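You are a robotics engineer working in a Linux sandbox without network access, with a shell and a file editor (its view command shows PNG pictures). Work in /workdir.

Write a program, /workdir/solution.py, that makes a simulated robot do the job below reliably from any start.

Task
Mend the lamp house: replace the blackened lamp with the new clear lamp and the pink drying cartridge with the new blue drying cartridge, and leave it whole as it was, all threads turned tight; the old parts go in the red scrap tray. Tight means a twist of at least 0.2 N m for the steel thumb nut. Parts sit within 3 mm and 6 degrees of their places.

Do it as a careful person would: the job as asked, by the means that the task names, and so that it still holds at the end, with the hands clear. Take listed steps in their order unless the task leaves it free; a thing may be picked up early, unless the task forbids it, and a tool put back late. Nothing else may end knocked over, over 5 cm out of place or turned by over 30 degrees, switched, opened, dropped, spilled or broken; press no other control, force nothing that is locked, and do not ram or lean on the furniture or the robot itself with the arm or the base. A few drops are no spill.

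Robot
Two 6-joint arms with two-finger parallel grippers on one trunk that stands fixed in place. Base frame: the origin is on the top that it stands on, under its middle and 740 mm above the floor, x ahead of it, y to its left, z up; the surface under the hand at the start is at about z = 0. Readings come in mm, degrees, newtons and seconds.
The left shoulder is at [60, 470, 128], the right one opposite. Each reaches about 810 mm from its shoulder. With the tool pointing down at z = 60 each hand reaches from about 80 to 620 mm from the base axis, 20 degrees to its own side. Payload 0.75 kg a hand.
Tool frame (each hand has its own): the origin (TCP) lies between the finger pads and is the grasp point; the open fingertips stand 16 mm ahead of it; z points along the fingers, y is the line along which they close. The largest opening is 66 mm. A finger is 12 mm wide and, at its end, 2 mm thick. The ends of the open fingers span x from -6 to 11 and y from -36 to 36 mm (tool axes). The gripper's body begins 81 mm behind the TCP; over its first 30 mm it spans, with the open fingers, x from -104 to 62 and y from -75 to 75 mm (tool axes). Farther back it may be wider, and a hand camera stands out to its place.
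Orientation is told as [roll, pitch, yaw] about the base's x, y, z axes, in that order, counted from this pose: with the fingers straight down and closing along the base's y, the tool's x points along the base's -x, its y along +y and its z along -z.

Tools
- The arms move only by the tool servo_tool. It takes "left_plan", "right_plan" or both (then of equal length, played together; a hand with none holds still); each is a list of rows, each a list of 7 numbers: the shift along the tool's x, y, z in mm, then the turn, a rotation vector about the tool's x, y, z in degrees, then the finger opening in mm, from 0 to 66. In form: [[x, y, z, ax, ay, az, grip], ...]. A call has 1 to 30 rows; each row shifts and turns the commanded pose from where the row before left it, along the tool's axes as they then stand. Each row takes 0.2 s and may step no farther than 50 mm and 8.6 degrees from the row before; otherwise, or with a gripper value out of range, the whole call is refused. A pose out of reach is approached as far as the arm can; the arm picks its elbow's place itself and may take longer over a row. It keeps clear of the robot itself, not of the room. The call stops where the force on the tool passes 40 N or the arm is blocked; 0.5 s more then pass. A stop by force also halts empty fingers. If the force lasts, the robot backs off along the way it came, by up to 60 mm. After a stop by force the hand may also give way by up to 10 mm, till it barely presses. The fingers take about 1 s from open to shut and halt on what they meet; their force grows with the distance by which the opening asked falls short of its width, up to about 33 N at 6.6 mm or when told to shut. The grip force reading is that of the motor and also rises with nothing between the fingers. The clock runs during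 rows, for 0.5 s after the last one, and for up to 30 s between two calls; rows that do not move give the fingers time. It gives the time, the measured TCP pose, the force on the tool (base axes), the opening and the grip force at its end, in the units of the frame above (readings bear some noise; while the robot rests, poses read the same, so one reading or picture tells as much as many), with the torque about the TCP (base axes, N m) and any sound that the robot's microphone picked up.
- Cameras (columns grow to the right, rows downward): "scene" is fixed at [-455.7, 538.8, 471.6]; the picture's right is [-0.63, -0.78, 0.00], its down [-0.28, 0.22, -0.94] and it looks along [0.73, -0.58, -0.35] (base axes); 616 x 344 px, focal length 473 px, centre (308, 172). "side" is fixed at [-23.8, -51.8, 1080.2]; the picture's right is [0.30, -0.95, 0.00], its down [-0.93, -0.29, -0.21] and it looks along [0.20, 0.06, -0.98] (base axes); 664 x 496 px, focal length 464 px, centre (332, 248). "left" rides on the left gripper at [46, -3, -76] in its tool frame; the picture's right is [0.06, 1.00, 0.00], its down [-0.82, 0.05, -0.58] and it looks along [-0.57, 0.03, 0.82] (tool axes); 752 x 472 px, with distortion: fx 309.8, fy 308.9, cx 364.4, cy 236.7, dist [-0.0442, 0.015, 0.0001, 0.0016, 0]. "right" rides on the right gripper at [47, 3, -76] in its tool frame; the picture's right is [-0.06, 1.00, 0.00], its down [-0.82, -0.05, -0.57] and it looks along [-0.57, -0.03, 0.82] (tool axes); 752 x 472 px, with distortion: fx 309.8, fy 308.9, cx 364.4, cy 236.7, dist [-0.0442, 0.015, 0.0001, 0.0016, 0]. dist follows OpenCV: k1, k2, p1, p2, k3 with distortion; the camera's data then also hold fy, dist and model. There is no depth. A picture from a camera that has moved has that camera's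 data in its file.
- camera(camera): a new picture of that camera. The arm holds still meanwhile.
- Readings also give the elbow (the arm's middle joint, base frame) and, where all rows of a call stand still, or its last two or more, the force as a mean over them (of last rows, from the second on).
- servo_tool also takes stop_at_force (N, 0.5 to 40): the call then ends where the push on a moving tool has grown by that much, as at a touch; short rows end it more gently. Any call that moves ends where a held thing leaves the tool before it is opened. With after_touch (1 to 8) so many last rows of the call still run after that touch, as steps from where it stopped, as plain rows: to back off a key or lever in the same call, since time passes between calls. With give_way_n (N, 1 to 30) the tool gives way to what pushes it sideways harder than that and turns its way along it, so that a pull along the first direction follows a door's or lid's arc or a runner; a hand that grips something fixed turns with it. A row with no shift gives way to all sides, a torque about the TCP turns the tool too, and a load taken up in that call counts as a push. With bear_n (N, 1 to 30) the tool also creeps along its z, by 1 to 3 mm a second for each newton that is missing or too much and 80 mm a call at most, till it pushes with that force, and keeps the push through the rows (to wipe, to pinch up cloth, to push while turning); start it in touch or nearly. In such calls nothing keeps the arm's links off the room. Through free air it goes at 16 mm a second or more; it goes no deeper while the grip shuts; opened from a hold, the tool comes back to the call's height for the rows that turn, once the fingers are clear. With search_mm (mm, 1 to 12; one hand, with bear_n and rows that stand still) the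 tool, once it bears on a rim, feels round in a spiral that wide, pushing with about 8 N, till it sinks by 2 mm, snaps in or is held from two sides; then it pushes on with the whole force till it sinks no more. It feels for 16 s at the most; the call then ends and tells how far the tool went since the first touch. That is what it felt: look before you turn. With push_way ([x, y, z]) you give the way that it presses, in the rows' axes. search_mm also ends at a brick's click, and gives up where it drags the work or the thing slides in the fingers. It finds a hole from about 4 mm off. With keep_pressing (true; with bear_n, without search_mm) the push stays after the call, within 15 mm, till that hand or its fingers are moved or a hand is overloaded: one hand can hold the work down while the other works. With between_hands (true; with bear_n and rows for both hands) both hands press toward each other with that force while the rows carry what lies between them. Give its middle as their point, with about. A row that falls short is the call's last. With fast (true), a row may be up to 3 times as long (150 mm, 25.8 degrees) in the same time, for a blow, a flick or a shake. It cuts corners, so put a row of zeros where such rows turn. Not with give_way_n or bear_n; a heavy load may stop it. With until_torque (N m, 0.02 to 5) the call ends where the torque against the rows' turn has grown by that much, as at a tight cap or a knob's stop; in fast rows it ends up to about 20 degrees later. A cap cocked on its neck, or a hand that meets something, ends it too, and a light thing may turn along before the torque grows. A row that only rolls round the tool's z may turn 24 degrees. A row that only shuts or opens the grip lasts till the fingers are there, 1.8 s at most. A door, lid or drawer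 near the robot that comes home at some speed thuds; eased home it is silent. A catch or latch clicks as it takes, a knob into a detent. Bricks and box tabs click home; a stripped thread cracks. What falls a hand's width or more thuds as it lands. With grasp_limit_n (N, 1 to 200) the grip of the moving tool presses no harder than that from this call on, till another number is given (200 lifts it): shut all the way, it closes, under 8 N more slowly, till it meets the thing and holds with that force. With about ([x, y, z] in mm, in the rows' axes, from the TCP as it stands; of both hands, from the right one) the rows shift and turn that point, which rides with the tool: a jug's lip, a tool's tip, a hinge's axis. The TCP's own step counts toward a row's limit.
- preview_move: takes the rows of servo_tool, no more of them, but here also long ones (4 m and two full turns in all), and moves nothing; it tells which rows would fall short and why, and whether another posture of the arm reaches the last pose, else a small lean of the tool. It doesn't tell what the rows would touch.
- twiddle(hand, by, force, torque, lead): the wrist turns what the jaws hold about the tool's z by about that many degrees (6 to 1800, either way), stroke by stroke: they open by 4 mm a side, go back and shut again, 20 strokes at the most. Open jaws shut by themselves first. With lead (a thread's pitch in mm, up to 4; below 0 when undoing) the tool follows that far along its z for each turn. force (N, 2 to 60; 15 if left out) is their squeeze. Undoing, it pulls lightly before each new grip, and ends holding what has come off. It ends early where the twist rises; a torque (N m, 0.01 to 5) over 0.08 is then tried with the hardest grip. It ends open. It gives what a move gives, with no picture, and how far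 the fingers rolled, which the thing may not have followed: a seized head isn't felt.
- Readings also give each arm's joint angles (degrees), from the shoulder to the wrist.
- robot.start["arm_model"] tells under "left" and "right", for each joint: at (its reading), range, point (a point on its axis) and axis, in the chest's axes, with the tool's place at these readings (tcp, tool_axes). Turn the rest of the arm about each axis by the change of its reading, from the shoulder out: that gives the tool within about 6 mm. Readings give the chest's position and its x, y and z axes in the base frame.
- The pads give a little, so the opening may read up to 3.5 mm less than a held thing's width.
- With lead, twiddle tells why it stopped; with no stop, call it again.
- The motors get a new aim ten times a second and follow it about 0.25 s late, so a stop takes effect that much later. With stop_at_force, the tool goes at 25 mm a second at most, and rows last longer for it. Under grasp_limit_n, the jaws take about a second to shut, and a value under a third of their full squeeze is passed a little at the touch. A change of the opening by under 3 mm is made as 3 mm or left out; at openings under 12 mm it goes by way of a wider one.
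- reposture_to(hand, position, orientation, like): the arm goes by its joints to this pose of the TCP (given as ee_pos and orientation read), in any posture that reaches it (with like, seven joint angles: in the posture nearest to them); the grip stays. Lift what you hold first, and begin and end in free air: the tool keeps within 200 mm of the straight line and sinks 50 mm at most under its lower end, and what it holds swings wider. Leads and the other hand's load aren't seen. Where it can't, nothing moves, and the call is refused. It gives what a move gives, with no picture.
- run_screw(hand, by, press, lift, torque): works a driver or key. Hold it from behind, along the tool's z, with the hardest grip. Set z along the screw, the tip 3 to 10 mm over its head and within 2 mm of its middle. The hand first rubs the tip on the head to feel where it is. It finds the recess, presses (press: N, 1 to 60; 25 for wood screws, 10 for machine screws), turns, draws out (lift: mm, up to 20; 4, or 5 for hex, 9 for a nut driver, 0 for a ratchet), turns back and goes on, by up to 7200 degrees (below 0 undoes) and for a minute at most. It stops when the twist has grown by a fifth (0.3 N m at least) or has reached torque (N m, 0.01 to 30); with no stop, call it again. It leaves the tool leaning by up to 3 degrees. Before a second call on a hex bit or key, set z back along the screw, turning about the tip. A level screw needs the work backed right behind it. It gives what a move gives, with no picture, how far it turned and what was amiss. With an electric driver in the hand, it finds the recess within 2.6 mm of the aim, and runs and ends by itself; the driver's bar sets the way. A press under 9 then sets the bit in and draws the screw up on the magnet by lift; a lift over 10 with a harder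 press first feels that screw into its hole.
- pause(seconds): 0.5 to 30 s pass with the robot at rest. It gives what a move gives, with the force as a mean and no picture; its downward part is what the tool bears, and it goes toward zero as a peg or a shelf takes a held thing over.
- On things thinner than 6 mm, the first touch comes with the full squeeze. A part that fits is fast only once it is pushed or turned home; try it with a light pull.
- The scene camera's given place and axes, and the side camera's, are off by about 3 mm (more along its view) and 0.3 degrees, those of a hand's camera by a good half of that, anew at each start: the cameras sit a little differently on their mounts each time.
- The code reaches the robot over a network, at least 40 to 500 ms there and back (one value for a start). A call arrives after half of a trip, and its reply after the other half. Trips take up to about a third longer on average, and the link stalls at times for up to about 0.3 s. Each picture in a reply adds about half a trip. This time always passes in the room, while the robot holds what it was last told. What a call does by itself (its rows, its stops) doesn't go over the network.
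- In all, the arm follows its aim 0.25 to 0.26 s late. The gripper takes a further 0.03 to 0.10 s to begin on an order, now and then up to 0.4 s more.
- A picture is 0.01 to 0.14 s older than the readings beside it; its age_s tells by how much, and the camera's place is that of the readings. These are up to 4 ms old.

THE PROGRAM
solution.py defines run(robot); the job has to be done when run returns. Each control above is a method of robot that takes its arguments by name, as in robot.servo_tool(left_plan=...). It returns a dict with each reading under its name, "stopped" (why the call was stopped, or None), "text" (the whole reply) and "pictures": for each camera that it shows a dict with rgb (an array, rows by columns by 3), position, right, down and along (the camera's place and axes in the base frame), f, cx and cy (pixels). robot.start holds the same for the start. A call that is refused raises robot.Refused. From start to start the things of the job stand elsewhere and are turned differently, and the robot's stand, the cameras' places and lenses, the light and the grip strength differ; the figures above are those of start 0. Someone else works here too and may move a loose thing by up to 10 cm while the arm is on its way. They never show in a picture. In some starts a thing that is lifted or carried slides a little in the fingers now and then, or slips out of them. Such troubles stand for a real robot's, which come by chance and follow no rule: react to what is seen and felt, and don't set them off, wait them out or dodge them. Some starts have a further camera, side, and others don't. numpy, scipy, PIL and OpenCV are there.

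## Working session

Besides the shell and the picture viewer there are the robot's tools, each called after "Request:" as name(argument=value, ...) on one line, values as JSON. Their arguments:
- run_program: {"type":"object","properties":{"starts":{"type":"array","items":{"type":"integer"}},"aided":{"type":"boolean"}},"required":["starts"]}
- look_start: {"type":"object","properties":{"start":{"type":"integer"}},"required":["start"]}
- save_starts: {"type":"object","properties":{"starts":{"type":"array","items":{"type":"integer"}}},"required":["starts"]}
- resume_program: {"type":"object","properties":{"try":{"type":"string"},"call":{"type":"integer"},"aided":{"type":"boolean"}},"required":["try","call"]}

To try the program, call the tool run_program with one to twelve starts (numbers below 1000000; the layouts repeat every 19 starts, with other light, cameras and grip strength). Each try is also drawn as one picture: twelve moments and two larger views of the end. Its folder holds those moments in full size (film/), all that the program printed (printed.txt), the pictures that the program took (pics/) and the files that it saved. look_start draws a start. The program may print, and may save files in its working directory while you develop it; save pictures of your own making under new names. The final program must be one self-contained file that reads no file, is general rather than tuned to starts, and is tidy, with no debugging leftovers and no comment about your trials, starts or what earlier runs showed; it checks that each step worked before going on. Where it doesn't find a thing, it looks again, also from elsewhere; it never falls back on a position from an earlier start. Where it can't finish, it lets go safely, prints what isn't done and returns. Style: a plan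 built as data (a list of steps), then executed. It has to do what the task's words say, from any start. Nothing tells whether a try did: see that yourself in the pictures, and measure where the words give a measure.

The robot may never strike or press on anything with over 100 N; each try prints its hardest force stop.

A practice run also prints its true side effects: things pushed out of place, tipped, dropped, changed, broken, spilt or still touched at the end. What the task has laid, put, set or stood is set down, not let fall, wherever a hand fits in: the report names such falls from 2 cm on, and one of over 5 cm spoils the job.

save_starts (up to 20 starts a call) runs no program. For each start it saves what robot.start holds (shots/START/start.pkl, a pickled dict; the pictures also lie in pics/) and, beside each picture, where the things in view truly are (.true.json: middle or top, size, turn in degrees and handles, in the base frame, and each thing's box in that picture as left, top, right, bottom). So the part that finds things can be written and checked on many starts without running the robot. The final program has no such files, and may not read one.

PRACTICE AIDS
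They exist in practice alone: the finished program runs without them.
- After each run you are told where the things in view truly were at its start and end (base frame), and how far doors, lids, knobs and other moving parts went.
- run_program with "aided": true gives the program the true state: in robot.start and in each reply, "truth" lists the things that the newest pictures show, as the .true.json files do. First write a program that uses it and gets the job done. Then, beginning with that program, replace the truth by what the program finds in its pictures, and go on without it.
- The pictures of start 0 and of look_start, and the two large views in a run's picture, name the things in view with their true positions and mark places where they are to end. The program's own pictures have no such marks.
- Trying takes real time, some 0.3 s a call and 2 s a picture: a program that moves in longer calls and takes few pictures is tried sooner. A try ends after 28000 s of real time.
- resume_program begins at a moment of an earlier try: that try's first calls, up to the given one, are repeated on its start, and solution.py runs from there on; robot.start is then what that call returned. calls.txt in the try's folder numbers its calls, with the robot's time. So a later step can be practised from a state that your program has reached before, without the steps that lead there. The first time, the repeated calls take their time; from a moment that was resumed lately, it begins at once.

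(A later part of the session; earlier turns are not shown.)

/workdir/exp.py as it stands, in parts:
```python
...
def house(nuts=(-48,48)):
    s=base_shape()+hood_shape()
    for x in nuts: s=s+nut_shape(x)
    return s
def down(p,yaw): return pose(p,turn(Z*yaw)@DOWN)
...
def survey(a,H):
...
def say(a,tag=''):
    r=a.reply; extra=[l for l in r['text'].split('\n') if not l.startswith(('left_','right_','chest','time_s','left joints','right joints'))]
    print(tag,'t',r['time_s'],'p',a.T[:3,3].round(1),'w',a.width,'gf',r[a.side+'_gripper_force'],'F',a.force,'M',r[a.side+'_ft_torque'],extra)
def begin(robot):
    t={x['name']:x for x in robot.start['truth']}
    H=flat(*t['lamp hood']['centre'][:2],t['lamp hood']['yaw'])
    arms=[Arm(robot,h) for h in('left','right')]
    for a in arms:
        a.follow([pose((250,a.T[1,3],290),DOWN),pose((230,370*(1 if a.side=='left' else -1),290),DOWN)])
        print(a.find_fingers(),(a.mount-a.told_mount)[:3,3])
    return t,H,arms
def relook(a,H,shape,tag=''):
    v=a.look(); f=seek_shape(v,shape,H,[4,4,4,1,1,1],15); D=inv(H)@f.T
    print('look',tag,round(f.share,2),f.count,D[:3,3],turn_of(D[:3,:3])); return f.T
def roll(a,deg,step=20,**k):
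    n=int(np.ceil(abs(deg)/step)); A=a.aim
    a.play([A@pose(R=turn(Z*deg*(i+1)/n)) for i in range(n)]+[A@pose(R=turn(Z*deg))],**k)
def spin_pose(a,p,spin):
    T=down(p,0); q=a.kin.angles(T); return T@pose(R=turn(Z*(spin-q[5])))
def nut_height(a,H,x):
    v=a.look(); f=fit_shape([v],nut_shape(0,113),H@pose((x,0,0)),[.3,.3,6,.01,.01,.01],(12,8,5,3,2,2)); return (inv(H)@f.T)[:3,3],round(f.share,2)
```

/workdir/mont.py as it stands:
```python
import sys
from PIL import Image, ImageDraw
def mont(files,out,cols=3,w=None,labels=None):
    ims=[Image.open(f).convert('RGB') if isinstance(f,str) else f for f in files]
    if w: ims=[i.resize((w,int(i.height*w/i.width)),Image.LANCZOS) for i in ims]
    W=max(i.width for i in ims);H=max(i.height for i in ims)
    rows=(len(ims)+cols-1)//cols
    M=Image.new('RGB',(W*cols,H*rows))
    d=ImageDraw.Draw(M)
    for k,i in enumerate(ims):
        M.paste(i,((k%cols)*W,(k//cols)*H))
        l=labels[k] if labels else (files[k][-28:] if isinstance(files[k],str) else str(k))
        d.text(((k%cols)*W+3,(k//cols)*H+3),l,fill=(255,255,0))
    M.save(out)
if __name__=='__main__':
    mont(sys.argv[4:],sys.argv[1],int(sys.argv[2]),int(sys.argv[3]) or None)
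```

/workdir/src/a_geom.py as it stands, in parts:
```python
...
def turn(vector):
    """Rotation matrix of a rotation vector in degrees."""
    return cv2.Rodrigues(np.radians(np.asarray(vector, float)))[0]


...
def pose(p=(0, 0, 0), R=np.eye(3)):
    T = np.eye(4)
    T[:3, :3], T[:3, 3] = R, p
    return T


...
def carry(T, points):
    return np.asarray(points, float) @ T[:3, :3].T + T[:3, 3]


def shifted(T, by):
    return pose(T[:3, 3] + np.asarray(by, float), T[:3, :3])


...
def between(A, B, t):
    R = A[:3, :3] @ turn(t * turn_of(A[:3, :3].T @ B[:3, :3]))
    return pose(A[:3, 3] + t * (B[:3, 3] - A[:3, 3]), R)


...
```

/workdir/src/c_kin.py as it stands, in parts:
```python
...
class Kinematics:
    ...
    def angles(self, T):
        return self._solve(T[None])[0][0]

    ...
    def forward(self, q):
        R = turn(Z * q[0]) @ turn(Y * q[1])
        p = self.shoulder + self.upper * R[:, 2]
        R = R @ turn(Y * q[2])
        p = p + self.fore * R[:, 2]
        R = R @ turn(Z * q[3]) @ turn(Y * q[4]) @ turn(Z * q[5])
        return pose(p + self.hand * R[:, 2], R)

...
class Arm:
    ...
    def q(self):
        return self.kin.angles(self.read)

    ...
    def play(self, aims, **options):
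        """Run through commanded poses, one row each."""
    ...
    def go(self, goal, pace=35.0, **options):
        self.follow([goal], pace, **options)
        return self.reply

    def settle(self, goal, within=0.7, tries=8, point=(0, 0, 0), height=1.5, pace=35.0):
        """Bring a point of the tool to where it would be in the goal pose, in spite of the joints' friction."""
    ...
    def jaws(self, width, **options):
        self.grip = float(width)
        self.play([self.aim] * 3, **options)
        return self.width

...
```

```bash
cd /workdir && ls && wc -l src/*.py *.py && cat src/a_geom.py src/c_kin.py
```

```text
__pycache__
dev.py
exp.py
mont.py
pics
runs
shots
solution.py
src
start0
t1.py
t2.py
t3.py
t4.py
t5.py
t6.py
t7.py
t8.py
v
   70 src/a_geom.py
  280 src/b_vision.py
  213 src/c_kin.py
   54 dev.py
   53 exp.py
   16 mont.py
   19 solution.py
   21 t1.py
   29 t2.py
   11 t3.py
   10 t4.py
   27 t5.py
   25 t6.py
   32 t7.py
   22 t8.py
  882 total
import cv2
import numpy as np
from scipy.spatial.transform import Rotation

DOWN = np.diag([-1.0, 1.0, -1.0])
X, Y, Z = np.eye(3)


def unit(v):
    v = np.asarray(v, float)
    return v / (np.linalg.norm(v, axis=-1, keepdims=True) + 1e-12)


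def turn(vector):
    """Rotation matrix of a rotation vector in degrees."""
    return cv2.Rodrigues(np.radians(np.asarray(vector, float)))[0]


def turn_of(R):
    return Rotation.from_matrix(R).as_rotvec(degrees=True)


def pose(p=(0, 0, 0), R=np.eye(3)):
    T = np.eye(4)
    T[:3, :3], T[:3, 3] = R, p
    return T


def flat(x, y, yaw=0.0, z=0.0):
    return pose((x, y, z), turn(Z * yaw))


def inv(T):
    return pose(-T[:3, :3].T @ T[:3, 3], T[:3, :3].T)


def carry(T, points):
    return np.asarray(points, float) @ T[:3, :3].T + T[:3, 3]


def shifted(T, by):
    return pose(T[:3, 3] + np.asarray(by, float), T[:3, :3])


def heading(v):
    return float(np.degrees(np.arctan2(v[1], v[0])))


def wrap(angle):
    return (angle + 180.0) % 360.0 - 180.0


def angle_between(a, b):
    return float(np.degrees(np.arccos(np.clip(unit(a) @ unit(b), -1, 1))))


def gap(A, B):
    """Distance in mm and angle in degrees between two poses."""
    return (float(np.linalg.norm(A[:3, 3] - B[:3, 3])),
            float(np.linalg.norm(turn_of(A[:3, :3].T @ B[:3, :3]))))


def between(A, B, t):
    R = A[:3, :3] @ turn(t * turn_of(A[:3, :3].T @ B[:3, :3]))
    return pose(A[:3, 3] + t * (B[:3, 3] - A[:3, 3]), R)


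def squared(R):
    u, _, v = np.linalg.svd(R)
    return u @ v


# ------------------------------------------------------------------ the arms

def signed_angle(a, b, axis):
    def dot(u, v):
        return (u * v).sum(-1)
    return np.degrees(np.arctan2(dot(np.cross(a, b), axis), dot(a, b) - dot(a, axis) * dot(b, axis)))


class Kinematics:
    """Waist, shoulder, elbow and ball wrist, with sizes and ranges from the arm's model."""

    JOINTS = [0, 1, 3, 4, 5, 6]

    def __init__(self, model, chest):
        points = carry(chest, np.array(model["point"], float)[self.JOINTS])
        axes = np.array(model["axis"], float)[self.JOINTS] @ chest[:3, :3].T
        tool = chest @ pose(model["tcp"], squared(np.array(model["tool_axes"], float).T))
        self.shoulder, elbow, wrist = points[[1, 2, 4]]
        self.upper, self.fore = np.linalg.norm(elbow - self.shoulder), np.linalg.norm(wrist - elbow)
        self.hand = np.linalg.norm(tool[:3, 3] - wrist)
        pitch, fore = np.cross(Z, wrist - self.shoulder), wrist - elbow
        ways = [Z, pitch, pitch, fore, np.cross(fore, tool[:3, 2]), tool[:3, 2]]
        signs = np.sign((axes * ways).sum(1))[:, None]
        travel = (np.array(model["range"], float) - np.array(model["at"], float)[:, None])[self.JOINTS]
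        self.range = np.sort(self._solve(tool[None])[0].T + signs * travel, axis=1)

    def _solve(self, T):
        wrist = T[:, :3, 3] - self.hand * T[:, :3, 2]
        way = wrist - self.shoulder
        span = np.linalg.norm(way, axis=1)
        ahead = unit(way * [1, 1, 0])
        pitch = np.cross(Z, ahead)
        lift = np.arccos(np.clip((self.upper ** 2 + span ** 2 - self.fore ** 2) / (2 * self.upper * span), -1, 1))
        lean = (np.arccos(way[:, 2] / span) - lift)[:, None]
        upper = np.sin(lean) * ahead + np.cos(lean) * Z
        elbow = self.shoulder + self.upper * upper
        fore, tool_z = unit(wrist - elbow), T[:, :3, 2]
        hinge = unit(np.cross(fore, tool_z))
        angles = np.stack([np.degrees(np.arctan2(ahead[:, 1], ahead[:, 0])), np.degrees(lean[:, 0]),
                           signed_angle(upper, fore, pitch), signed_angle(pitch, hinge, fore),
                           signed_angle(fore, tool_z, hinge), signed_angle(hinge, T[:, :3, 1], tool_z)], 1)
        return angles, elbow, wrist, self.upper + self.fore - span

    def angles(self, T):
        return self._solve(T[None])[0][0]

    def solve(self, poses):
        """Joint angles, elbows, wrists and the room left to any limit (below 0: out of reach)."""
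        q, elbow, wrist, slack = self._solve(np.asarray(poses).reshape(-1, 4, 4))
        room = np.minimum(q - self.range[:, 0], self.range[:, 1] - q).min(1)
        return q, elbow, wrist, np.minimum.reduce([room, slack - 4, q[:, 4] - 14])

    def forward(self, q):
        R = turn(Z * q[0]) @ turn(Y * q[1])
        p = self.shoulder + self.upper * R[:, 2]
        R = R @ turn(Y * q[2])
        p = p + self.fore * R[:, 2]
        R = R @ turn(Z * q[3]) @ turn(Y * q[4]) @ turn(Z * q[5])
        return pose(p + self.hand * R[:, 2], R)

    def bent(self, q, errors):
        """The true joint angles: the readings, plus their offsets, plus the sag under gravity."""
        fore = np.sin(np.radians(q[1] + q[2]))
        lever = np.sin(np.radians(q[1])) + fore
        return q + errors[:6] + np.array([0, errors[6] * lever, errors[7] * fore, 0, 0, 0])


def finger_shape(width):
    """The outlines of both fingers in the tool's frame."""
    shape = Shape(1.0)
    for side in (-1, 1):
        def at(x, out, z):
            return x, side * (width / 2 + out), z
        shape.line(at(7.3, 0, 16.1), at(-0.5, 0, 16.1), (0, -side, 1), "dark")
        shape.line(at(-2.2, 0.15, 14.1), at(-15.9, 3.9, -23.9), (-1, -side, 0), "dark")
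        shape.line(at(8.7, 3.1, 14.1), at(13.3, 13.0, -8.9), (1, 0, 1), "dark")
    return shape


def finger_hulls(width):
    """Convex bodies that cover each finger, in the tool's frame."""
    blade = [(8.3, 0, 16.1), (-1.5, 0, 16.1), (8.3, 2.3, 16.1), (19.5, 5, -40), (19.5, 26, -40),
             (-27, 7, -55), (-27, 30, -55)]
    root = [(21, 5, -32), (21, 40, -32), (21, 5, -62), (21, 40, -62), (-10, 7, -60), (-10, 40, -60)]
    return [(np.array(hull, float) + (0, width / 2, 0)) * (1, side, 1) for hull in (blade, root) for side in (-1, 1)]


class Arm:
    """One arm. Its poses are true ones: the readings corrected by the calibration."""

    BACKLASH = np.array([0.2, 0.42, 0.28, 0.03, 0.05, 0.25])

    def __init__(self, robot, side):
        start = robot.start
        self.robot, self.side = robot, side
        chest = pose(start["chest position"], np.array(start["chest axes"], float).T)
        self.kin = Kinematics(start["arm_model"][side], chest)
        self.errors = np.zeros(8)
        self.take(start)
        self.aim, self.bias = self.read, np.zeros(6)
        self.grip = self.width
        self.told_mount = self.mount = inv(self.read) @ View(start["pictures"][side]).T

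    def take(self, reply):
        self.reply = reply
        R = Rotation.from_euler("xyz", reply[self.side + "_orientation"], degrees=True).as_matrix()
        self.read = pose(reply[self.side + "_ee_pos"], R @ DOWN)
        self.width = reply[self.side + "_gripper_width"]
        self.force = np.array(reply[self.side + "_force"], float)
        return reply

    @property
    def q(self):
        return self.kin.angles(self.read)

    @property
    def T(self):
        return self.kin.forward(self.kin.bent(self.q, self.errors))

    def readings_for(self, T):
        q = self.kin.angles(T)
        return q - (self.kin.bent(q, self.errors) - q)

    def rebase(self):
        """After a call that moved the aim by itself, take the aim from the readings."""
        self.aim = self.kin.forward(self.q - self.bias)

    def play(self, aims, **options):
        """Run through commanded poses, one row each."""
        for first in range(0, len(aims), 30):
            rows = []
            for aim in aims[first:first + 30]:
                step = inv(self.aim) @ aim
                rows.append([float(v) for v in (*step[:3, 3], *turn_of(step[:3, :3]), self.grip)])
                self.aim = aim
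            self.take(self.robot.servo_tool(**{self.side + "_plan": rows}, **options))
            if self.reply["stopped"] or "bear_n" in options or "give_way_n" in options:
                self.rebase()
            if self.reply["stopped"]:
                break
        return self.reply

    def follow(self, path, pace=35.0, rest=1, **options):
        """Move through true poses on straight legs, at pace mm a row, and lean into the backlash at the end."""
        goals = [self.readings_for(T) for T in path]
        way = goals[-1] - (goals[-2] if len(goals) > 1 else self.q)
        lean = np.clip(way / 0.3, -1, 1) * self.BACKLASH
        goals[-1] = goals[-1] + lean
        aims = [self.aim]
        for q in goals:
            a, b = aims[-1], self.kin.forward(q - self.bias)
            distance, angle = gap(a, b)
            n = int(np.ceil(max(distance / pace, angle / 8.0, 1e-6)))
            aims += [between(a, b, (i + 1) / n) for i in range(n)]
        self.play(aims[1:] + aims[-1:] * rest, **options)
        return lean

    def go(self, goal, pace=35.0, **options):
        self.follow([goal], pace, **options)
        return self.reply

    def settle(self, goal, within=0.7, tries=8, point=(0, 0, 0), height=1.5, pace=35.0):
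        """Bring a point of the tool to where it would be in the goal pose, in spite of the joints' friction."""
        target = self.readings_for(goal)
        lean = self.follow([goal], pace, rest=2)
        for left in range(tries, -1, -1):
            if self.reply["stopped"]:
                return False
            u = self.kin.angles(self.aim)
            driven = np.abs(lean) > 0.9 * self.BACKLASH
            self.bias = np.where(driven, self.bias + 0.75 * (self.q - u + lean - self.bias), self.bias)
            miss = carry(goal, point) - carry(self.T, point)
            slack = 1.0 if left > tries / 2 else 1.4
            if np.hypot(*miss[:2]) < within * slack and abs(miss[2]) < height * slack and gap(goal, self.T)[1] < 1.2:
                return True
            if left:
                way = target - self.q
                move = np.abs(way) > 0.07 * np.array([1, 1, 1, 1.8, 1.8, 3])
                lean = np.sign(way) * self.BACKLASH * move
                self.play([self.kin.forward(np.where(move, target + lean - self.bias, u))] * 3)
        return False

    def jaws(self, width, **options):
        self.grip = float(width)
        self.play([self.aim] * 3, **options)
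        return self.width

    def twiddle(self, **options):
        before = self.read
        self.take(self.robot.twiddle(hand=self.side, **options))
        self.rebase()
        self.grip = self.width
        return self.reply

    def look(self):
        """A picture from the hand, placed by the calibration, with the fingers masked."""
        view = View(self.robot.camera(camera=self.side)["pictures"][self.side])
        self.read = view.T @ inv(self.told_mount)
        view.T = self.T @ self.mount
        for hull in finger_hulls(self.width):
            view.hide(carry(self.T, hull), 3)
        return view

    def find_fingers(self):
        """Learn how the camera sits on its mount from where it sees the fingers."""
        view = View(self.robot.camera(camera=self.side)["pictures"][self.side])
        view.T = self.told_mount
        fit = seek_shape(view, finger_shape(self.width), np.eye(4), (2, 2, 2, 0.05, 0.05, 0.05), 18)
        if fit.share > 0.8:
            self.mount = inv(fit.T) @ self.told_mount
        return fit.share > 0.8
```

```bash
cd /workdir && cat src/b_vision.py && cat exp.py && cat solution.py && cat dev.py
```

```text
# ------------------------------------------------------------------ pictures and edge models

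# How the colour changes across an edge, from outside to inside, as weights on red, green, blue.
TONES = {"light": (0.33, 0.34, 0.33), "dark": (-0.33, -0.34, -0.33), "green": (-1.0, 1.5, -0.5),
         "cool": (-1.6, 0.0, 1.6), "blue": (-1.0, -0.3, 1.0), "red": (1.0, -1.0, -0.3),
         "brass": (1.0, 0.3, -1.3), "any": (0.33, 0.34, 0.33)}
TONE_NAMES = list(TONES)
TONE_WEIGHTS = np.array(list(TONES.values()), np.float32)
ANY = TONE_NAMES.index("any")


class View:
    """A picture with its lens and its camera's pose."""

    def __init__(self, picture):
        self.rgb = np.ascontiguousarray(picture["rgb"][..., :3])
        self.h, self.w = self.rgb.shape[:2]
        self.f = np.array([picture["f"], picture.get("fy") or picture["f"]], float)
        self.c = np.array([picture["cx"], picture["cy"]], float) - 0.5
        dist = picture.get("dist")
        self.dist = np.zeros(5) if dist is None else np.asarray(dist, float)
        axes = np.array([picture["right"], picture["down"], picture["along"]], float).T
        self.T = pose(picture["position"], squared(axes))
        self.smooth = cv2.GaussianBlur(self.rgb.astype(np.float32), (0, 0), 0.7)
        self.hidden = np.zeros((self.h, self.w), np.uint8)

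    @property
    def eye(self):
        return self.T[:3, 3]

    def project(self, points):
        q = (np.asarray(points, float) - self.eye) @ self.T[:3, :3]
        depth = np.maximum(q[..., 2], 1e-3)
        x, y = np.clip(q[..., 0] / depth, -3, 3), np.clip(q[..., 1] / depth, -3, 3)
        k1, k2, p1, p2, k3 = self.dist
        r2 = x * x + y * y
        radial = 1 + r2 * (k1 + r2 * (k2 + r2 * k3))
        bent = np.stack([x * radial + 2 * p1 * x * y + p2 * (r2 + 2 * x * x),
                         y * radial + p1 * (r2 + 2 * y * y) + 2 * p2 * x * y], -1)
        return bent * self.f + self.c

    def rays(self, pixels):
        K = np.array([[self.f[0], 0, self.c[0]], [0, self.f[1], self.c[1]], [0, 0, 1]])
        xy = cv2.undistortPoints(np.asarray(pixels, float).reshape(-1, 1, 2), K, self.dist)[:, 0]
        return unit(np.c_[xy, np.ones(len(xy))] @ self.T[:3, :3].T)

    def on_level(self, pixels, z):
        rays = self.rays(pixels)
        return self.eye + rays * ((z - self.eye[2]) / np.minimum(rays[:, 2], -1e-3))[:, None]

    def shows(self, pixels, margin=2):
        u, v = pixels[..., 0], pixels[..., 1]
        inside = (u >= margin) & (v >= margin) & (u < self.w - 1 - margin) & (v < self.h - 1 - margin)
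        col, row = np.clip(u, 0, self.w - 1).astype(int), np.clip(v, 0, self.h - 1).astype(int)
        return inside & (self.hidden[row, col] == 0)

    def colours(self, pixels):
        pixels = np.asarray(pixels, np.float32)
        grid = pixels.reshape(-1, pixels.shape[-2], 2) if pixels.ndim > 2 else pixels[None]
        found = cv2.remap(self.smooth, grid[..., 0], grid[..., 1], cv2.INTER_LINEAR,
                          borderMode=cv2.BORDER_REPLICATE)
        return found.reshape(pixels.shape[:-1] + (3,))

    def outline(self, points):
        """Mask of the convex outline of some points."""
        mask = np.zeros((self.h, self.w), np.uint8)
        hull = cv2.convexHull(np.round(self.project(points)).astype(np.int32))
        return cv2.fillConvexPoly(mask, hull, 1)

    def hide(self, points, grow=3):
        self.hidden |= cv2.dilate(self.outline(points), np.ones((2 * grow + 1,) * 2, np.uint8))


class Shape:
    """The edges of a thing in its own frame, and the solids that may hide them."""

    def __init__(self, step=2.5):
        self.step, self.fixed, self.rods, self.blocks, self.drums, self.boxes = step, [], [], [], [], []

    def __add__(self, other):
        both = Shape(self.step)
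        for name in ("fixed", "rods", "blocks", "drums", "boxes"):
            setattr(both, name, getattr(self, name) + getattr(other, name))
        return both

    def _rows(self, points, along, out, tone):
        points = np.asarray(points, float)
        fill = np.ones((len(points), 1))
        return np.c_[points, fill * along, fill * out, fill * TONE_NAMES.index(tone)]

    def _line(self, a, b, out, tone):
        a, b = np.asarray(a, float), np.asarray(b, float)
        n = max(2, int(np.linalg.norm(b - a) / self.step))
        return self._rows(a + np.outer((np.arange(n) + 0.5) / n, b - a), unit(b - a), np.asarray(out, float), tone)

    def line(self, a, b, out, tone):
        self.fixed.append(self._line(a, b, out, tone))
        return self

    def ring(self, x, y, z, radius, tone):
        n = max(14, int(2 * np.pi * radius / self.step * 1.5))
        t = np.arange(n) * 2 * np.pi / n
        out = np.c_[np.cos(t), np.sin(t), 0 * t]
        self.fixed.append(self._rows((x, y, z) + radius * out, np.cross(Z, out), out, tone))
        return self

    def rod(self, x, y, z0, z1, radius, tone=None, solid=True):
        """An upright cylinder; with a tone, its two flanks are edges."""
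        if tone:
            self.rods.append((x, y, z0, z1, radius, tone))
        if solid:
            self.drums.append((x, y, z0, z1, radius))
        return self

    def box(self, low, high, tone=None, fillet=0.0):
        """A box; with a tone, its silhouette is an edge."""
        low, high = np.asarray(low, float), np.asarray(high, float)
        if tone:
            self.boxes.append((low, high, tone, fillet))
        self.blocks.append((low + 0.6 * fillet, high - 0.6 * fillet))
        return self

    def _silhouettes(self, eye):
        for x, y, z0, z1, radius, tone in self.rods:
            away = np.array([eye[0] - x, eye[1] - y, 0.0])
            distance = np.linalg.norm(away)
            if distance > 1.2 * radius:
                for side in (-1, 1):
                    out = turn(Z * side * np.degrees(np.arccos(radius / distance))) @ away / distance
                    yield self._line((x, y, z0) + radius * out, (x, y, z1) + radius * out, out, tone)
        for low, high, tone, fillet in self.boxes:
            middle, half = (low + high) / 2, (high - low) / 2
            for i, j, k in ((0, 1, 2), (1, 2, 0), (2, 0, 1)):
                for a, b in ((1, 1), (1, -1), (-1, 1), (-1, -1)):
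                    na, nb, along = np.eye(3)[j] * a, np.eye(3)[k] * b, np.eye(3)[i]
                    centre = middle + na * (half[j] - fillet) + nb * (half[k] - fillet)
                    da, db = (eye - centre) @ na - fillet, (eye - centre) @ nb - fillet
                    if da * db < 0:
                        out = unit(na * abs(db) + nb * abs(da))
                        reach = along * (half[i] - fillet - 1)
                        yield self._line(centre + fillet * out - reach, centre + fillet * out + reach, out, tone)

    def _covered(self, points, eye):
        way = eye - points
        start = points + unit(way) * 1.2
        way = np.where(np.abs(way) < 1e-6, 1e-6, way)
        covered = np.zeros(len(points), bool)
        for low, high in self.blocks:
            a, b = (low + 0.25 - start) / way, (high - 0.25 - start) / way
            covered |= np.maximum(np.minimum(a, b).max(1), 0) < np.minimum(np.maximum(a, b).min(1), 1)
        for x, y, z0, z1, radius in self.drums:
            off = start[:, :2] - (x, y)
            a, b = (way[:, :2] ** 2).sum(1), (off * way[:, :2]).sum(1)
            root = np.sqrt(np.maximum(b * b - a * ((off ** 2).sum(1) - (radius - 0.25) ** 2), 0))
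            s, t = (z0 + 0.25 - start[:, 2]) / way[:, 2], (z1 - 0.25 - start[:, 2]) / way[:, 2]
            enter = np.maximum(np.maximum((-b - root) / a, np.minimum(s, t)), 0)
            covered |= enter < np.minimum(np.minimum((-b + root) / a, np.maximum(s, t)), 1)
        return covered

    def edges(self, view, T):
        """Edge points that the view should show: own coordinates, pixels, outward normals, tones."""
        eye = carry(inv(T), view.eye)
        rows = np.vstack(self.fixed + list(self._silhouettes(eye)) + [np.zeros((0, 10))])
        rows = rows[~self._covered(rows[:, :3], eye)]
        at = view.project(carry(T, rows[:, :3]))
        along = view.project(carry(T, rows[:, :3] + 0.2 * rows[:, 3:6])) - at
        out = view.project(carry(T, rows[:, :3] + 0.2 * rows[:, 6:9])) - at
        normal = unit(along) @ [[0, 1], [-1, 0]]
        normal *= np.where((normal * out).sum(1) < 0, -1, 1)[:, None]
        keep = view.shows(at)
        return rows[keep, :3], at[keep], normal[keep], rows[keep, 9].astype(int)


def edge_strength(view, at, normal, tones, offsets):
    """Contrast of the expected kind, at offsets along each edge's normal."""
    spots = at[:, None] + normal[:, None] * np.asarray(offsets, float)[None, :, None]
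    inner, outer = view.colours(spots - normal[:, None]), view.colours(spots + normal[:, None])
    strength = np.einsum("nkc,nc->nk", inner - outer, TONE_WEIGHTS[tones])
    strength[tones == ANY] = np.abs(strength[tones == ANY])
    return strength * view.shows(spots, 1)


def nearest_edges(view, at, normal, tones, reach):
    """Offset along the normal to the best edge in reach, and that edge's strength."""
    offsets = np.arange(-reach - 0.5, reach + 0.75, 0.5)
    strength = edge_strength(view, at, normal, tones, offsets)
    left, mid, right = strength[:, :-2], strength[:, 1:-1], strength[:, 2:]
    peaks = np.where((mid >= left) & (mid > right), np.maximum(mid, 0), 0)
    best = np.argmax(np.sqrt(peaks) * np.exp(-0.5 * (offsets[1:-1] / reach) ** 2), 1)
    each = np.arange(len(at))
    a, b, c = left[each, best], mid[each, best], right[each, best]
    fine = np.clip(0.25 * (a - c) / np.minimum(a - 2 * b + c, -1e-6), -0.25, 0.25)
    return offsets[1:-1][best] + fine, peaks[each, best]


def nudged(T, step):
    return T @ pose(step[:3], turn(step[3:]))


class Fit:
    """A pose, the share of its edges that the pictures bear out, and their number."""

    def __init__(self, T, share=0.0, count=0, doubt=None):
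        self.T, self.share, self.count, self.doubt = T, share, count, doubt


def fit_shape(views, shape, guess, sigma, reaches=(6, 4, 3, 2, 2), start=None):
    """Pull a shape onto the pictures' edges; sigma is the doubt about the guess in its own axes."""
    T = guess if start is None else start
    prior = np.diag(1 / np.square(np.asarray(sigma, float)))
    fit = Fit(T)
    for reach in reaches:
        found = []
        for view in views:
            points, at, normal, tones = shape.edges(view, T)
            if len(points):
                offset, strength = nearest_edges(view, at, normal, tones, reach)
                found.append((view, points, at + normal * offset[:, None], normal, strength))
        if not found:
            return Fit(T)
        strength = np.concatenate([f[4] for f in found])
        trust = np.clip((strength - 4) / 16, 0, 1)

        def misses(S):
            return np.concatenate([((v.project(carry(S, p)) - goal) * n).sum(1) for v, p, goal, n, _ in found])

        miss = misses(T)
        slopes = np.stack([(misses(nudged(T, 0.01 * e)) - miss) / 0.01 for e in np.eye(6)], 1)
        off = inv(guess) @ T
        off = np.r_[off[:3, 3], turn_of(off[:3, :3])]
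        step = np.zeros(6)
        for scale in reach * np.array([0.8, 0.5, 0.35, 0.3]):
            weight = trust / (1 + ((miss + slopes @ step) / scale) ** 2) ** 2 / (0.8 * reach)
            normal_matrix = slopes.T @ (slopes * weight[:, None]) + prior
            step = -np.linalg.solve(normal_matrix, slopes.T @ (weight * miss) + prior @ off)
        T = nudged(T, step)
        good = (np.abs(miss + slopes @ step) < 1.2) & (strength > 7)
        fit = Fit(T, float(good.mean()), int(good.sum()), np.linalg.inv(normal_matrix))
    return fit


def best_shifts(view, shape, T, reach, count=3):
    """The shifts in the picture, up to reach pixels, under which the shape's edges match best."""
    _, at, normal, tones = shape.edges(view, T)
    size = 2 * reach + 1
    score = np.zeros((size, size), np.float32)
    soft = cv2.GaussianBlur(view.smooth, (0, 0), 1.2)
    slopes = {}
    for tone in set(tones):
        level = soft @ TONE_WEIGHTS[tone]
        slopes[tone] = [np.pad(cv2.Sobel(level, cv2.CV_32F, *d) * (view.hidden == 0) / 4, reach)
                        for d in ((1, 0), (0, 1))]
    for (u, v), n, tone in zip(np.round(at).astype(int), normal.astype(np.float32), tones):
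        du, dv = (s[v:v + size, u:u + size] for s in slopes[tone])
        across, along = -(du * n[0] + dv * n[1]), np.abs(du * n[1] - dv * n[0])
        score += np.clip((np.abs(across) if tone == ANY else across) - along, 0, 14)
    shifts = []
    for _ in range(count):
        v, u = np.unravel_index(np.argmax(score), score.shape)
        shifts.append(np.array([u - reach, v - reach], float))
        cv2.circle(score, (int(u), int(v)), 6, -1, -1)
    return (at.mean(0) if len(at) else view.c), shifts


def seek_shape(view, shape, guess, sigma, reach, level=False):
    """Fit a shape that may lie up to reach pixels from where it is expected."""
    middle, shifts = best_shifts(view, shape, guess, reach)
    fits = []
    for shift in shifts:
        if level:
            a, b = view.on_level([middle, middle + shift], guess[2, 3])
            start = shifted(guess, b - a)
        else:
            a, b = view.rays([middle, middle + shift])
            swing = pose(view.eye, turn(np.degrees(np.cross(a, b)))) @ pose(-view.eye)
            start = swing @ guess
        fits.append(fit_shape([view], shape, guess, sigma, (9, 7, 5, 4, 3, 2, 2), start))
    return max(fits, key=lambda fit: fit.count * fit.share)
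from dev import *
load(globals(),'abc')
from scipy.optimize import least_squares
np.set_printoptions(suppress=True,linewidth=170,precision=2)
def base_shape(): return Shape().box((-85,-50,0),(85,50,30),'cool',5)
def hood_shape(): return Shape().box((-65,-29,30),(65,29,96),'dark').box((-17,-5,94),(17,5,120),'green',2)
def nut_shape(x,z=113): return Shape().ring(x,0,z,12.7,'light').ring(x,0,z,3.4,'dark').rod(x,0,z-17,z,12.7)
def house(nuts=(-48,48)):
    s=base_shape()+hood_shape()
    for x in nuts: s=s+nut_shape(x)
    return s
def down(p,yaw): return pose(p,turn(Z*yaw)@DOWN)
def calibrate(a,H,obs):
    def res(x):
        r=[]; Hh=H@flat(*x[8:11])
        for q,rel,W in obs:
            D=inv(a.kin.forward(a.kin.bent(q,x[:8]))@rel)@Hh
            r+=list(W@np.r_[D[:3,3],turn_of(D[:3,:3])])
        return np.r_[r,x[:8]/[1.5,1.5,1.5,3,3,3,.4,.4],x[8:]/[2,2,.7]]
    o=least_squares(res,np.r_[a.errors,0,0,0]); a.errors=o.x[:8]
    print('cal',o.x,np.sqrt(np.mean(o.fun**2)).round(2)); return H@flat(*o.x[8:])
def survey(a,H):
    az=heading(H[:3,3]-a.kin.shoulder); obs=[]
    for yaw,tx,ty,z in[(0,0,0,200),(70,0,0,180),(0,0,-30,200),(-60,25,0,200)]:
        T=pose(H[:3,3]+(0,0,z),turn(Z*az)@turn([tx,ty,0])@turn(Z*yaw)@DOWN)
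        T=shifted(T,-T[:3,2]*[1,1,0]*80)
        if a.kin.solve(T)[3][0]<2 or (a.kin.solve(T)[2][0][0]<120): continue
        a.go(T,rest=2); v=a.look(); f=seek_shape(v,house(),H,[15,15,15,4,4,4],40)
        W=np.linalg.cholesky(np.linalg.inv(f.doubt*2+np.diag(np.square([.5,.5,.5,.15,.15,.15])))).T
        obs.append((a.q,inv(a.T)@f.T,W)); print(f.share)
        Hn=calibrate(a,H,obs)
    return Hn
def say(a,tag=''):
    r=a.reply; extra=[l for l in r['text'].split('\n') if not l.startswith(('left_','right_','chest','time_s','left joints','right joints'))]
    print(tag,'t',r['time_s'],'p',a.T[:3,3].round(1),'w',a.width,'gf',r[a.side+'_gripper_force'],'F',a.force,'M',r[a.side+'_ft_torque'],extra)
def begin(robot):
    t={x['name']:x for x in robot.start['truth']}
    H=flat(*t['lamp hood']['centre'][:2],t['lamp hood']['yaw'])
    arms=[Arm(robot,h) for h in('left','right')]
    for a in arms:
        a.follow([pose((250,a.T[1,3],290),DOWN),pose((230,370*(1 if a.side=='left' else -1),290),DOWN)])
        print(a.find_fingers(),(a.mount-a.told_mount)[:3,3])
    return t,H,arms
def relook(a,H,shape,tag=''):
    v=a.look(); f=seek_shape(v,shape,H,[4,4,4,1,1,1],15); D=inv(H)@f.T
    print('look',tag,round(f.share,2),f.count,D[:3,3],turn_of(D[:3,:3])); return f.T
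def roll(a,deg,step=20,**k):
    n=int(np.ceil(abs(deg)/step)); A=a.aim
    a.play([A@pose(R=turn(Z*deg*(i+1)/n)) for i in range(n)]+[A@pose(R=turn(Z*deg))],**k)
def spin_pose(a,p,spin):
    T=down(p,0); q=a.kin.angles(T); return T@pose(R=turn(Z*(spin-q[5])))
def nut_height(a,H,x):
    v=a.look(); f=fit_shape([v],nut_shape(0,113),H@pose((x,0,0)),[.3,.3,6,.01,.01,.01],(12,8,5,3,2,2)); return (inv(H)@f.T)[:3,3],round(f.share,2)
import sys; sys.path.insert(0,'/workdir')
from exp import *
def run(robot):
    t,H,(a,b)=begin(robot)
    H=survey(a,H); print(a.kin.range)
    G=lambda x,y,z,yaw:H@down((x,y,z),yaw)
    for k,x in enumerate((-48,)):
        a.grip=40
        a.go(G(x,0,150,90)); H=relook(a,H,house((-48,48)[k:]))
        print(a.settle(G(x,0,137,90))); H=relook(a,H,house((-48,48)[k:]))
        a.jaws(33)
        z=120
        for i in range(9):
            P=spin_pose(a,carry(H,(x,0,z)),120)
            if i==0: a.go(shifted(P,(0,0,15)))
            ok=a.settle(P@pose((-1,0,0)),pace=10); print(ok,(inv(H)@a.T)[:3,3],'nut',nut_height(a,H,x))
            a.jaws(0); say(a,'shut')
            roll(a,-120); say(a,'roll'); roll(a,-120); say(a,'roll'); print(a.q[5])
            a.jaws(33); roll(a,240)
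import json,pickle,glob,sys,os
import numpy as np, cv2
from PIL import Image
def load_pic(path):
    d=json.load(open(path[:-4]+'.json')); d['rgb']=np.array(Image.open(path).convert('RGB')); return d
def source(parts=None):
    fs=sorted(glob.glob('/workdir/src/*.py'))
    if parts: fs=[f for f in fs if os.path.basename(f)[0] in parts]
    return fs
def load(g,parts=None):
    for f in source(parts): exec(compile(open(f).read(),f,'exec'),g)
def draw(view,items,scale=2,crop=None,g=None):
    """items: list of (shape,T)"""
    im=cv2.resize(view.rgb,None,fx=scale,fy=scale,interpolation=cv2.INTER_CUBIC)
    if view.hidden.any():
        cs,_=cv2.findContours(cv2.resize(view.hidden,None,fx=scale,fy=scale,interpolation=cv2.INTER_NEAREST),cv2.RETR_LIST,cv2.CHAIN_APPROX_SIMPLE)
        cv2.drawContours(im,cs,-1,(0,160,255),1)
    for k,(shape,T) in enumerate(items):
        _,at,n,t=shape.edges(view,T)
        for a in at:
            q=(a+0.5)*scale-0.5
            cv2.circle(im,(int(round(q[0])),int(round(q[1]))),1,[(255,0,0),(255,255,0),(0,255,255),(255,0,255)][k%4],-1)
    im=Image.fromarray(im)
    return im.crop([int(c*scale) for c in crop]) if crop else im
from mont import mont
def bundle(g,make,p,obs,sig,reaches=(6,4,3,2,2),psig=None,verbose=True):
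    """obs: list of dict(view,T,guess,group,arg). make(p,arg)->shape. Poses shared per group."""
    from scipy.spatial import cKDTree
    p=np.array(p,float); p0=p.copy(); n=len(p); psig=np.ones(n)*3 if psig is None else np.array(psig,float)
    groups=sorted({o['group'] for o in obs},key=str); gi={k:i for i,k in enumerate(groups)}
    Ts={o['group']:o['T'] for o in obs}; G={o['group']:o.get('guess',o['T']) for o in obs}
    for reach in reaches:
        N=np.zeros((n+6*len(groups),)*2); b=np.zeros(len(N)); allm=[]
        for o in obs:
            v=o['view'];T=Ts[o['group']]
            _,at,nr,tones=make(p,o.get('arg')).edges(v,T)
            off,st=g['nearest_edges'](v,at,nr,tones,reach); goal=at+nr*off[:,None]
            def res(pp,TT):
                _,a2,n2,t2=make(pp,o.get('arg')).edges(v,TT)
                _,i=cKDTree(np.c_[a2,n2*20,t2*50]).query(np.c_[at,nr*20,tones*50])
                return ((a2[i]-at)*n2[i]).sum(1)
            m=-off; J=[res(p+.02*e*min(1,psig@e),T)/(.02*min(1,psig@e)) for e in np.eye(n)]+[res(p,g['nudged'](T,.01*e))/.01 for e in np.eye(6)]
            J=np.array(J).T; w=np.clip((st-4)/16,0,1)/(1+(m/(.4*reach))**2)**2*(np.abs(J*np.r_[np.minimum(psig,1),np.ones(6)]).max(1)<40)
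            idx=np.r_[np.arange(n),n+6*gi[o['group']]+np.arange(6)]
            N[np.ix_(idx,idx)]+=J.T@(J*w[:,None]); b[idx]+=J.T@(w*m); allm.append(np.abs(m)<1)
        N[:n,:n]+=np.diag(1/psig**2); b[:n]+=(p-p0)/psig**2
        for k in groups:
            D=g['inv'](G[k])@Ts[k]; d=np.r_[D[:3,3],g['turn_of'](D[:3,:3])]; i=n+6*gi[k]+np.arange(6)
            N[i,i]+=1/np.square(sig); b[i]+=d/np.square(sig)
        x=-np.linalg.solve(N,b); p+=x[:n]
        for k in groups: Ts[k]=g['nudged'](Ts[k],x[n+6*gi[k]:n+6*gi[k]+6])
        if verbose: print(reach,p.round(2),np.concatenate(allm).mean().round(2))
    print('sd',np.sqrt(np.diag(np.linalg.inv(N)))[:n].round(2))
    return p,Ts
```

View /workdir/start0/pics/000_side.png

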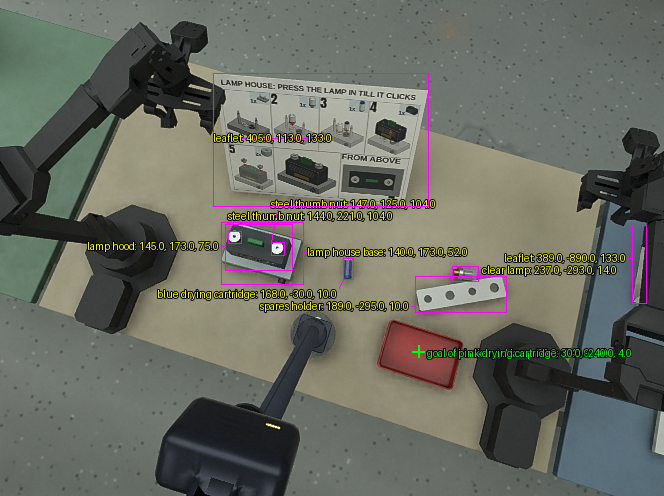

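View /workdir/start0/pics/000_scene.png

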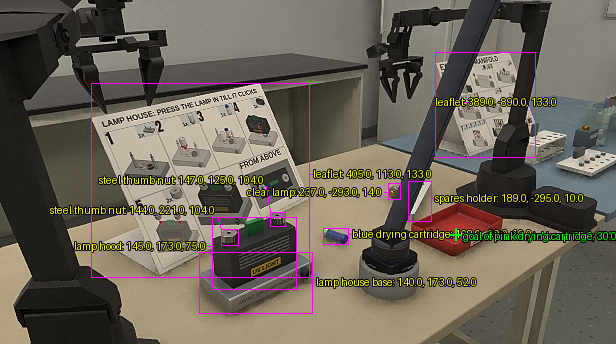

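```bash
cd /workdir && ls runs && tail -30 runs/008*/printed.txt && cat runs/008*/calls.txt | tail -12
```

```text
003_start3
004_start13
004_start15
004_start16
004_start17
004_start22
004_start4
005_start13
005_start15
005_start16
005_start22
005_start4
006_start15
006_start22
007_start15
008_start15
0.8896103896103896
cal [-0.13 -1.21  1.02 -3.35 -3.55 -1.2   0.23  0.07  1.77  0.97 -0.93] 0.65
[[-175.02  174.98]
 [ -92.77   81.23]
 [  -9.24  166.76]
 [-174.96  175.04]
 [-105.02  125.98]
 [-175.05  174.95]]
look  0.83 311 [-0.7  -0.41  0.08] [-0.02 -0.17 -0.05]
True
look  0.8 290 [ 0.24 -0.03  0.1 ] [-0.06 -0.    0.01]
Traceback (most recent call last):
  File "solution.py", line 16, in run
    ok=a.settle(P@pose((-1,0,0)),pace=10); print(ok,(inv(H)@a.T)[:3,3],'nut',nut_height(a,H,x))
  File "/workdir/src/c_kin.py", line 182, in settle
    self.play([self.kin.forward(np.where(move, target + lean - self.bias, u))] * 3)
    ~~~~~~~~~^^^^^^^^^^^^^^^^^^^^^^^^^^^^^^^^^^^^^^^^^^^^^^^^^^^^^^^^^^^^^^^^^^^^^^
  File "/workdir/src/c_kin.py", line 138, in play
    self.take(self.robot.servo_tool(**{self.side + "_plan": rows}, **options))
              ~~~~~~~~~~~~~~~~~~~~~^^^^^^^^^^^^^^^^^^^^^^^^^^^^^^^^^^^^^^^^^^
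Refused: row 1 steps farther than a row can; nothing moved
9 15.6 s servo_tool
10 15.6 s camera
11 19.1 s servo_tool
12 19.2 s camera
13 20.5 s servo_tool
14 21.7 s servo_tool
15 22.9 s servo_tool
16 24.0 s servo_tool
17 24.1 s camera
18 25.6 s servo_tool
19 28.6 s servo_tool
20 29.9 s servo_tool
```

```bash
cd /workdir && python3 - <<'E'
import re
s=open('src/c_kin.py').read()
s=s.replace('''    def bent(self, q, errors):''','''    def leg(self, qa, qb, pace=35.0):
        """Poses on the straight way between two postures, a row apart; the last joint never passes its ends."""
        a, b = (self.forward(np.r_[q[:5], 0]) for q in (qa, qb))
        distance, angle = gap(a, b)
        n = int(np.ceil(max(distance / pace, (angle + abs(qb[5] - qa[5])) / 8.0, 1e-6)))
        return [between(a, b, t) @ pose(R=turn(Z * (qa[5] + t * (qb[5] - qa[5])))) for t in (np.arange(n) + 1) / n]

    def bent(self, q, errors):''')
s=s.replace('''            a, b = aims[-1], self.kin.forward(q - self.bias)
            distance, angle = gap(a, b)
            n = int(np.ceil(max(distance / pace, angle / 8.0, 1e-6)))
            aims += [between(a, b, (i + 1) / n) for i in range(n)]
''','''            aims += self.kin.leg(self.kin.angles(aims[-1]), q - self.bias, pace)
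''')
s=s.replace('''                self.play([self.kin.forward(np.where(move, target + lean - self.bias, u))] * 3)''','''                aims = self.kin.leg(u, np.where(move, target + lean - self.bias, u))
                self.play(aims + aims[-1:] * 2)''')
open('src/c_kin.py','w').write(s)
E
cat > solution.py <<'E'
import sys; sys.path.insert(0,'/workdir')
from exp import *
def run(robot):
    t,H,(a,b)=begin(robot)
    H=survey(a,H)
    G=lambda x,y,z,yaw:H@down((x,y,z),yaw)
    for k,x in enumerate((-48,)):
        a.grip=40
        a.go(G(x,0,150,90)); H=relook(a,H,house((-48,48)[k:]))
        print(a.settle(G(x,0,137,90))); H=relook(a,H,house((-48,48)[k:]))
        a.jaws(33)
        z=120
        for i in range(9):
            P=spin_pose(a,carry(H,(x,0,z)),120)
            if i==0: a.go(shifted(P,(0,0,15)))
            ok=a.settle(P@pose((-1,0,0)),pace=10); print(ok,(inv(H)@a.T)[:3,3],'nut',nut_height(a,H,x))
            a.jaws(0); say(a,'shut')
            roll(a,-120); say(a,'roll'); roll(a,-120); say(a,'roll'); print(a.q[5])
            a.jaws(33); roll(a,240)
E
```

```text
(no output)
```

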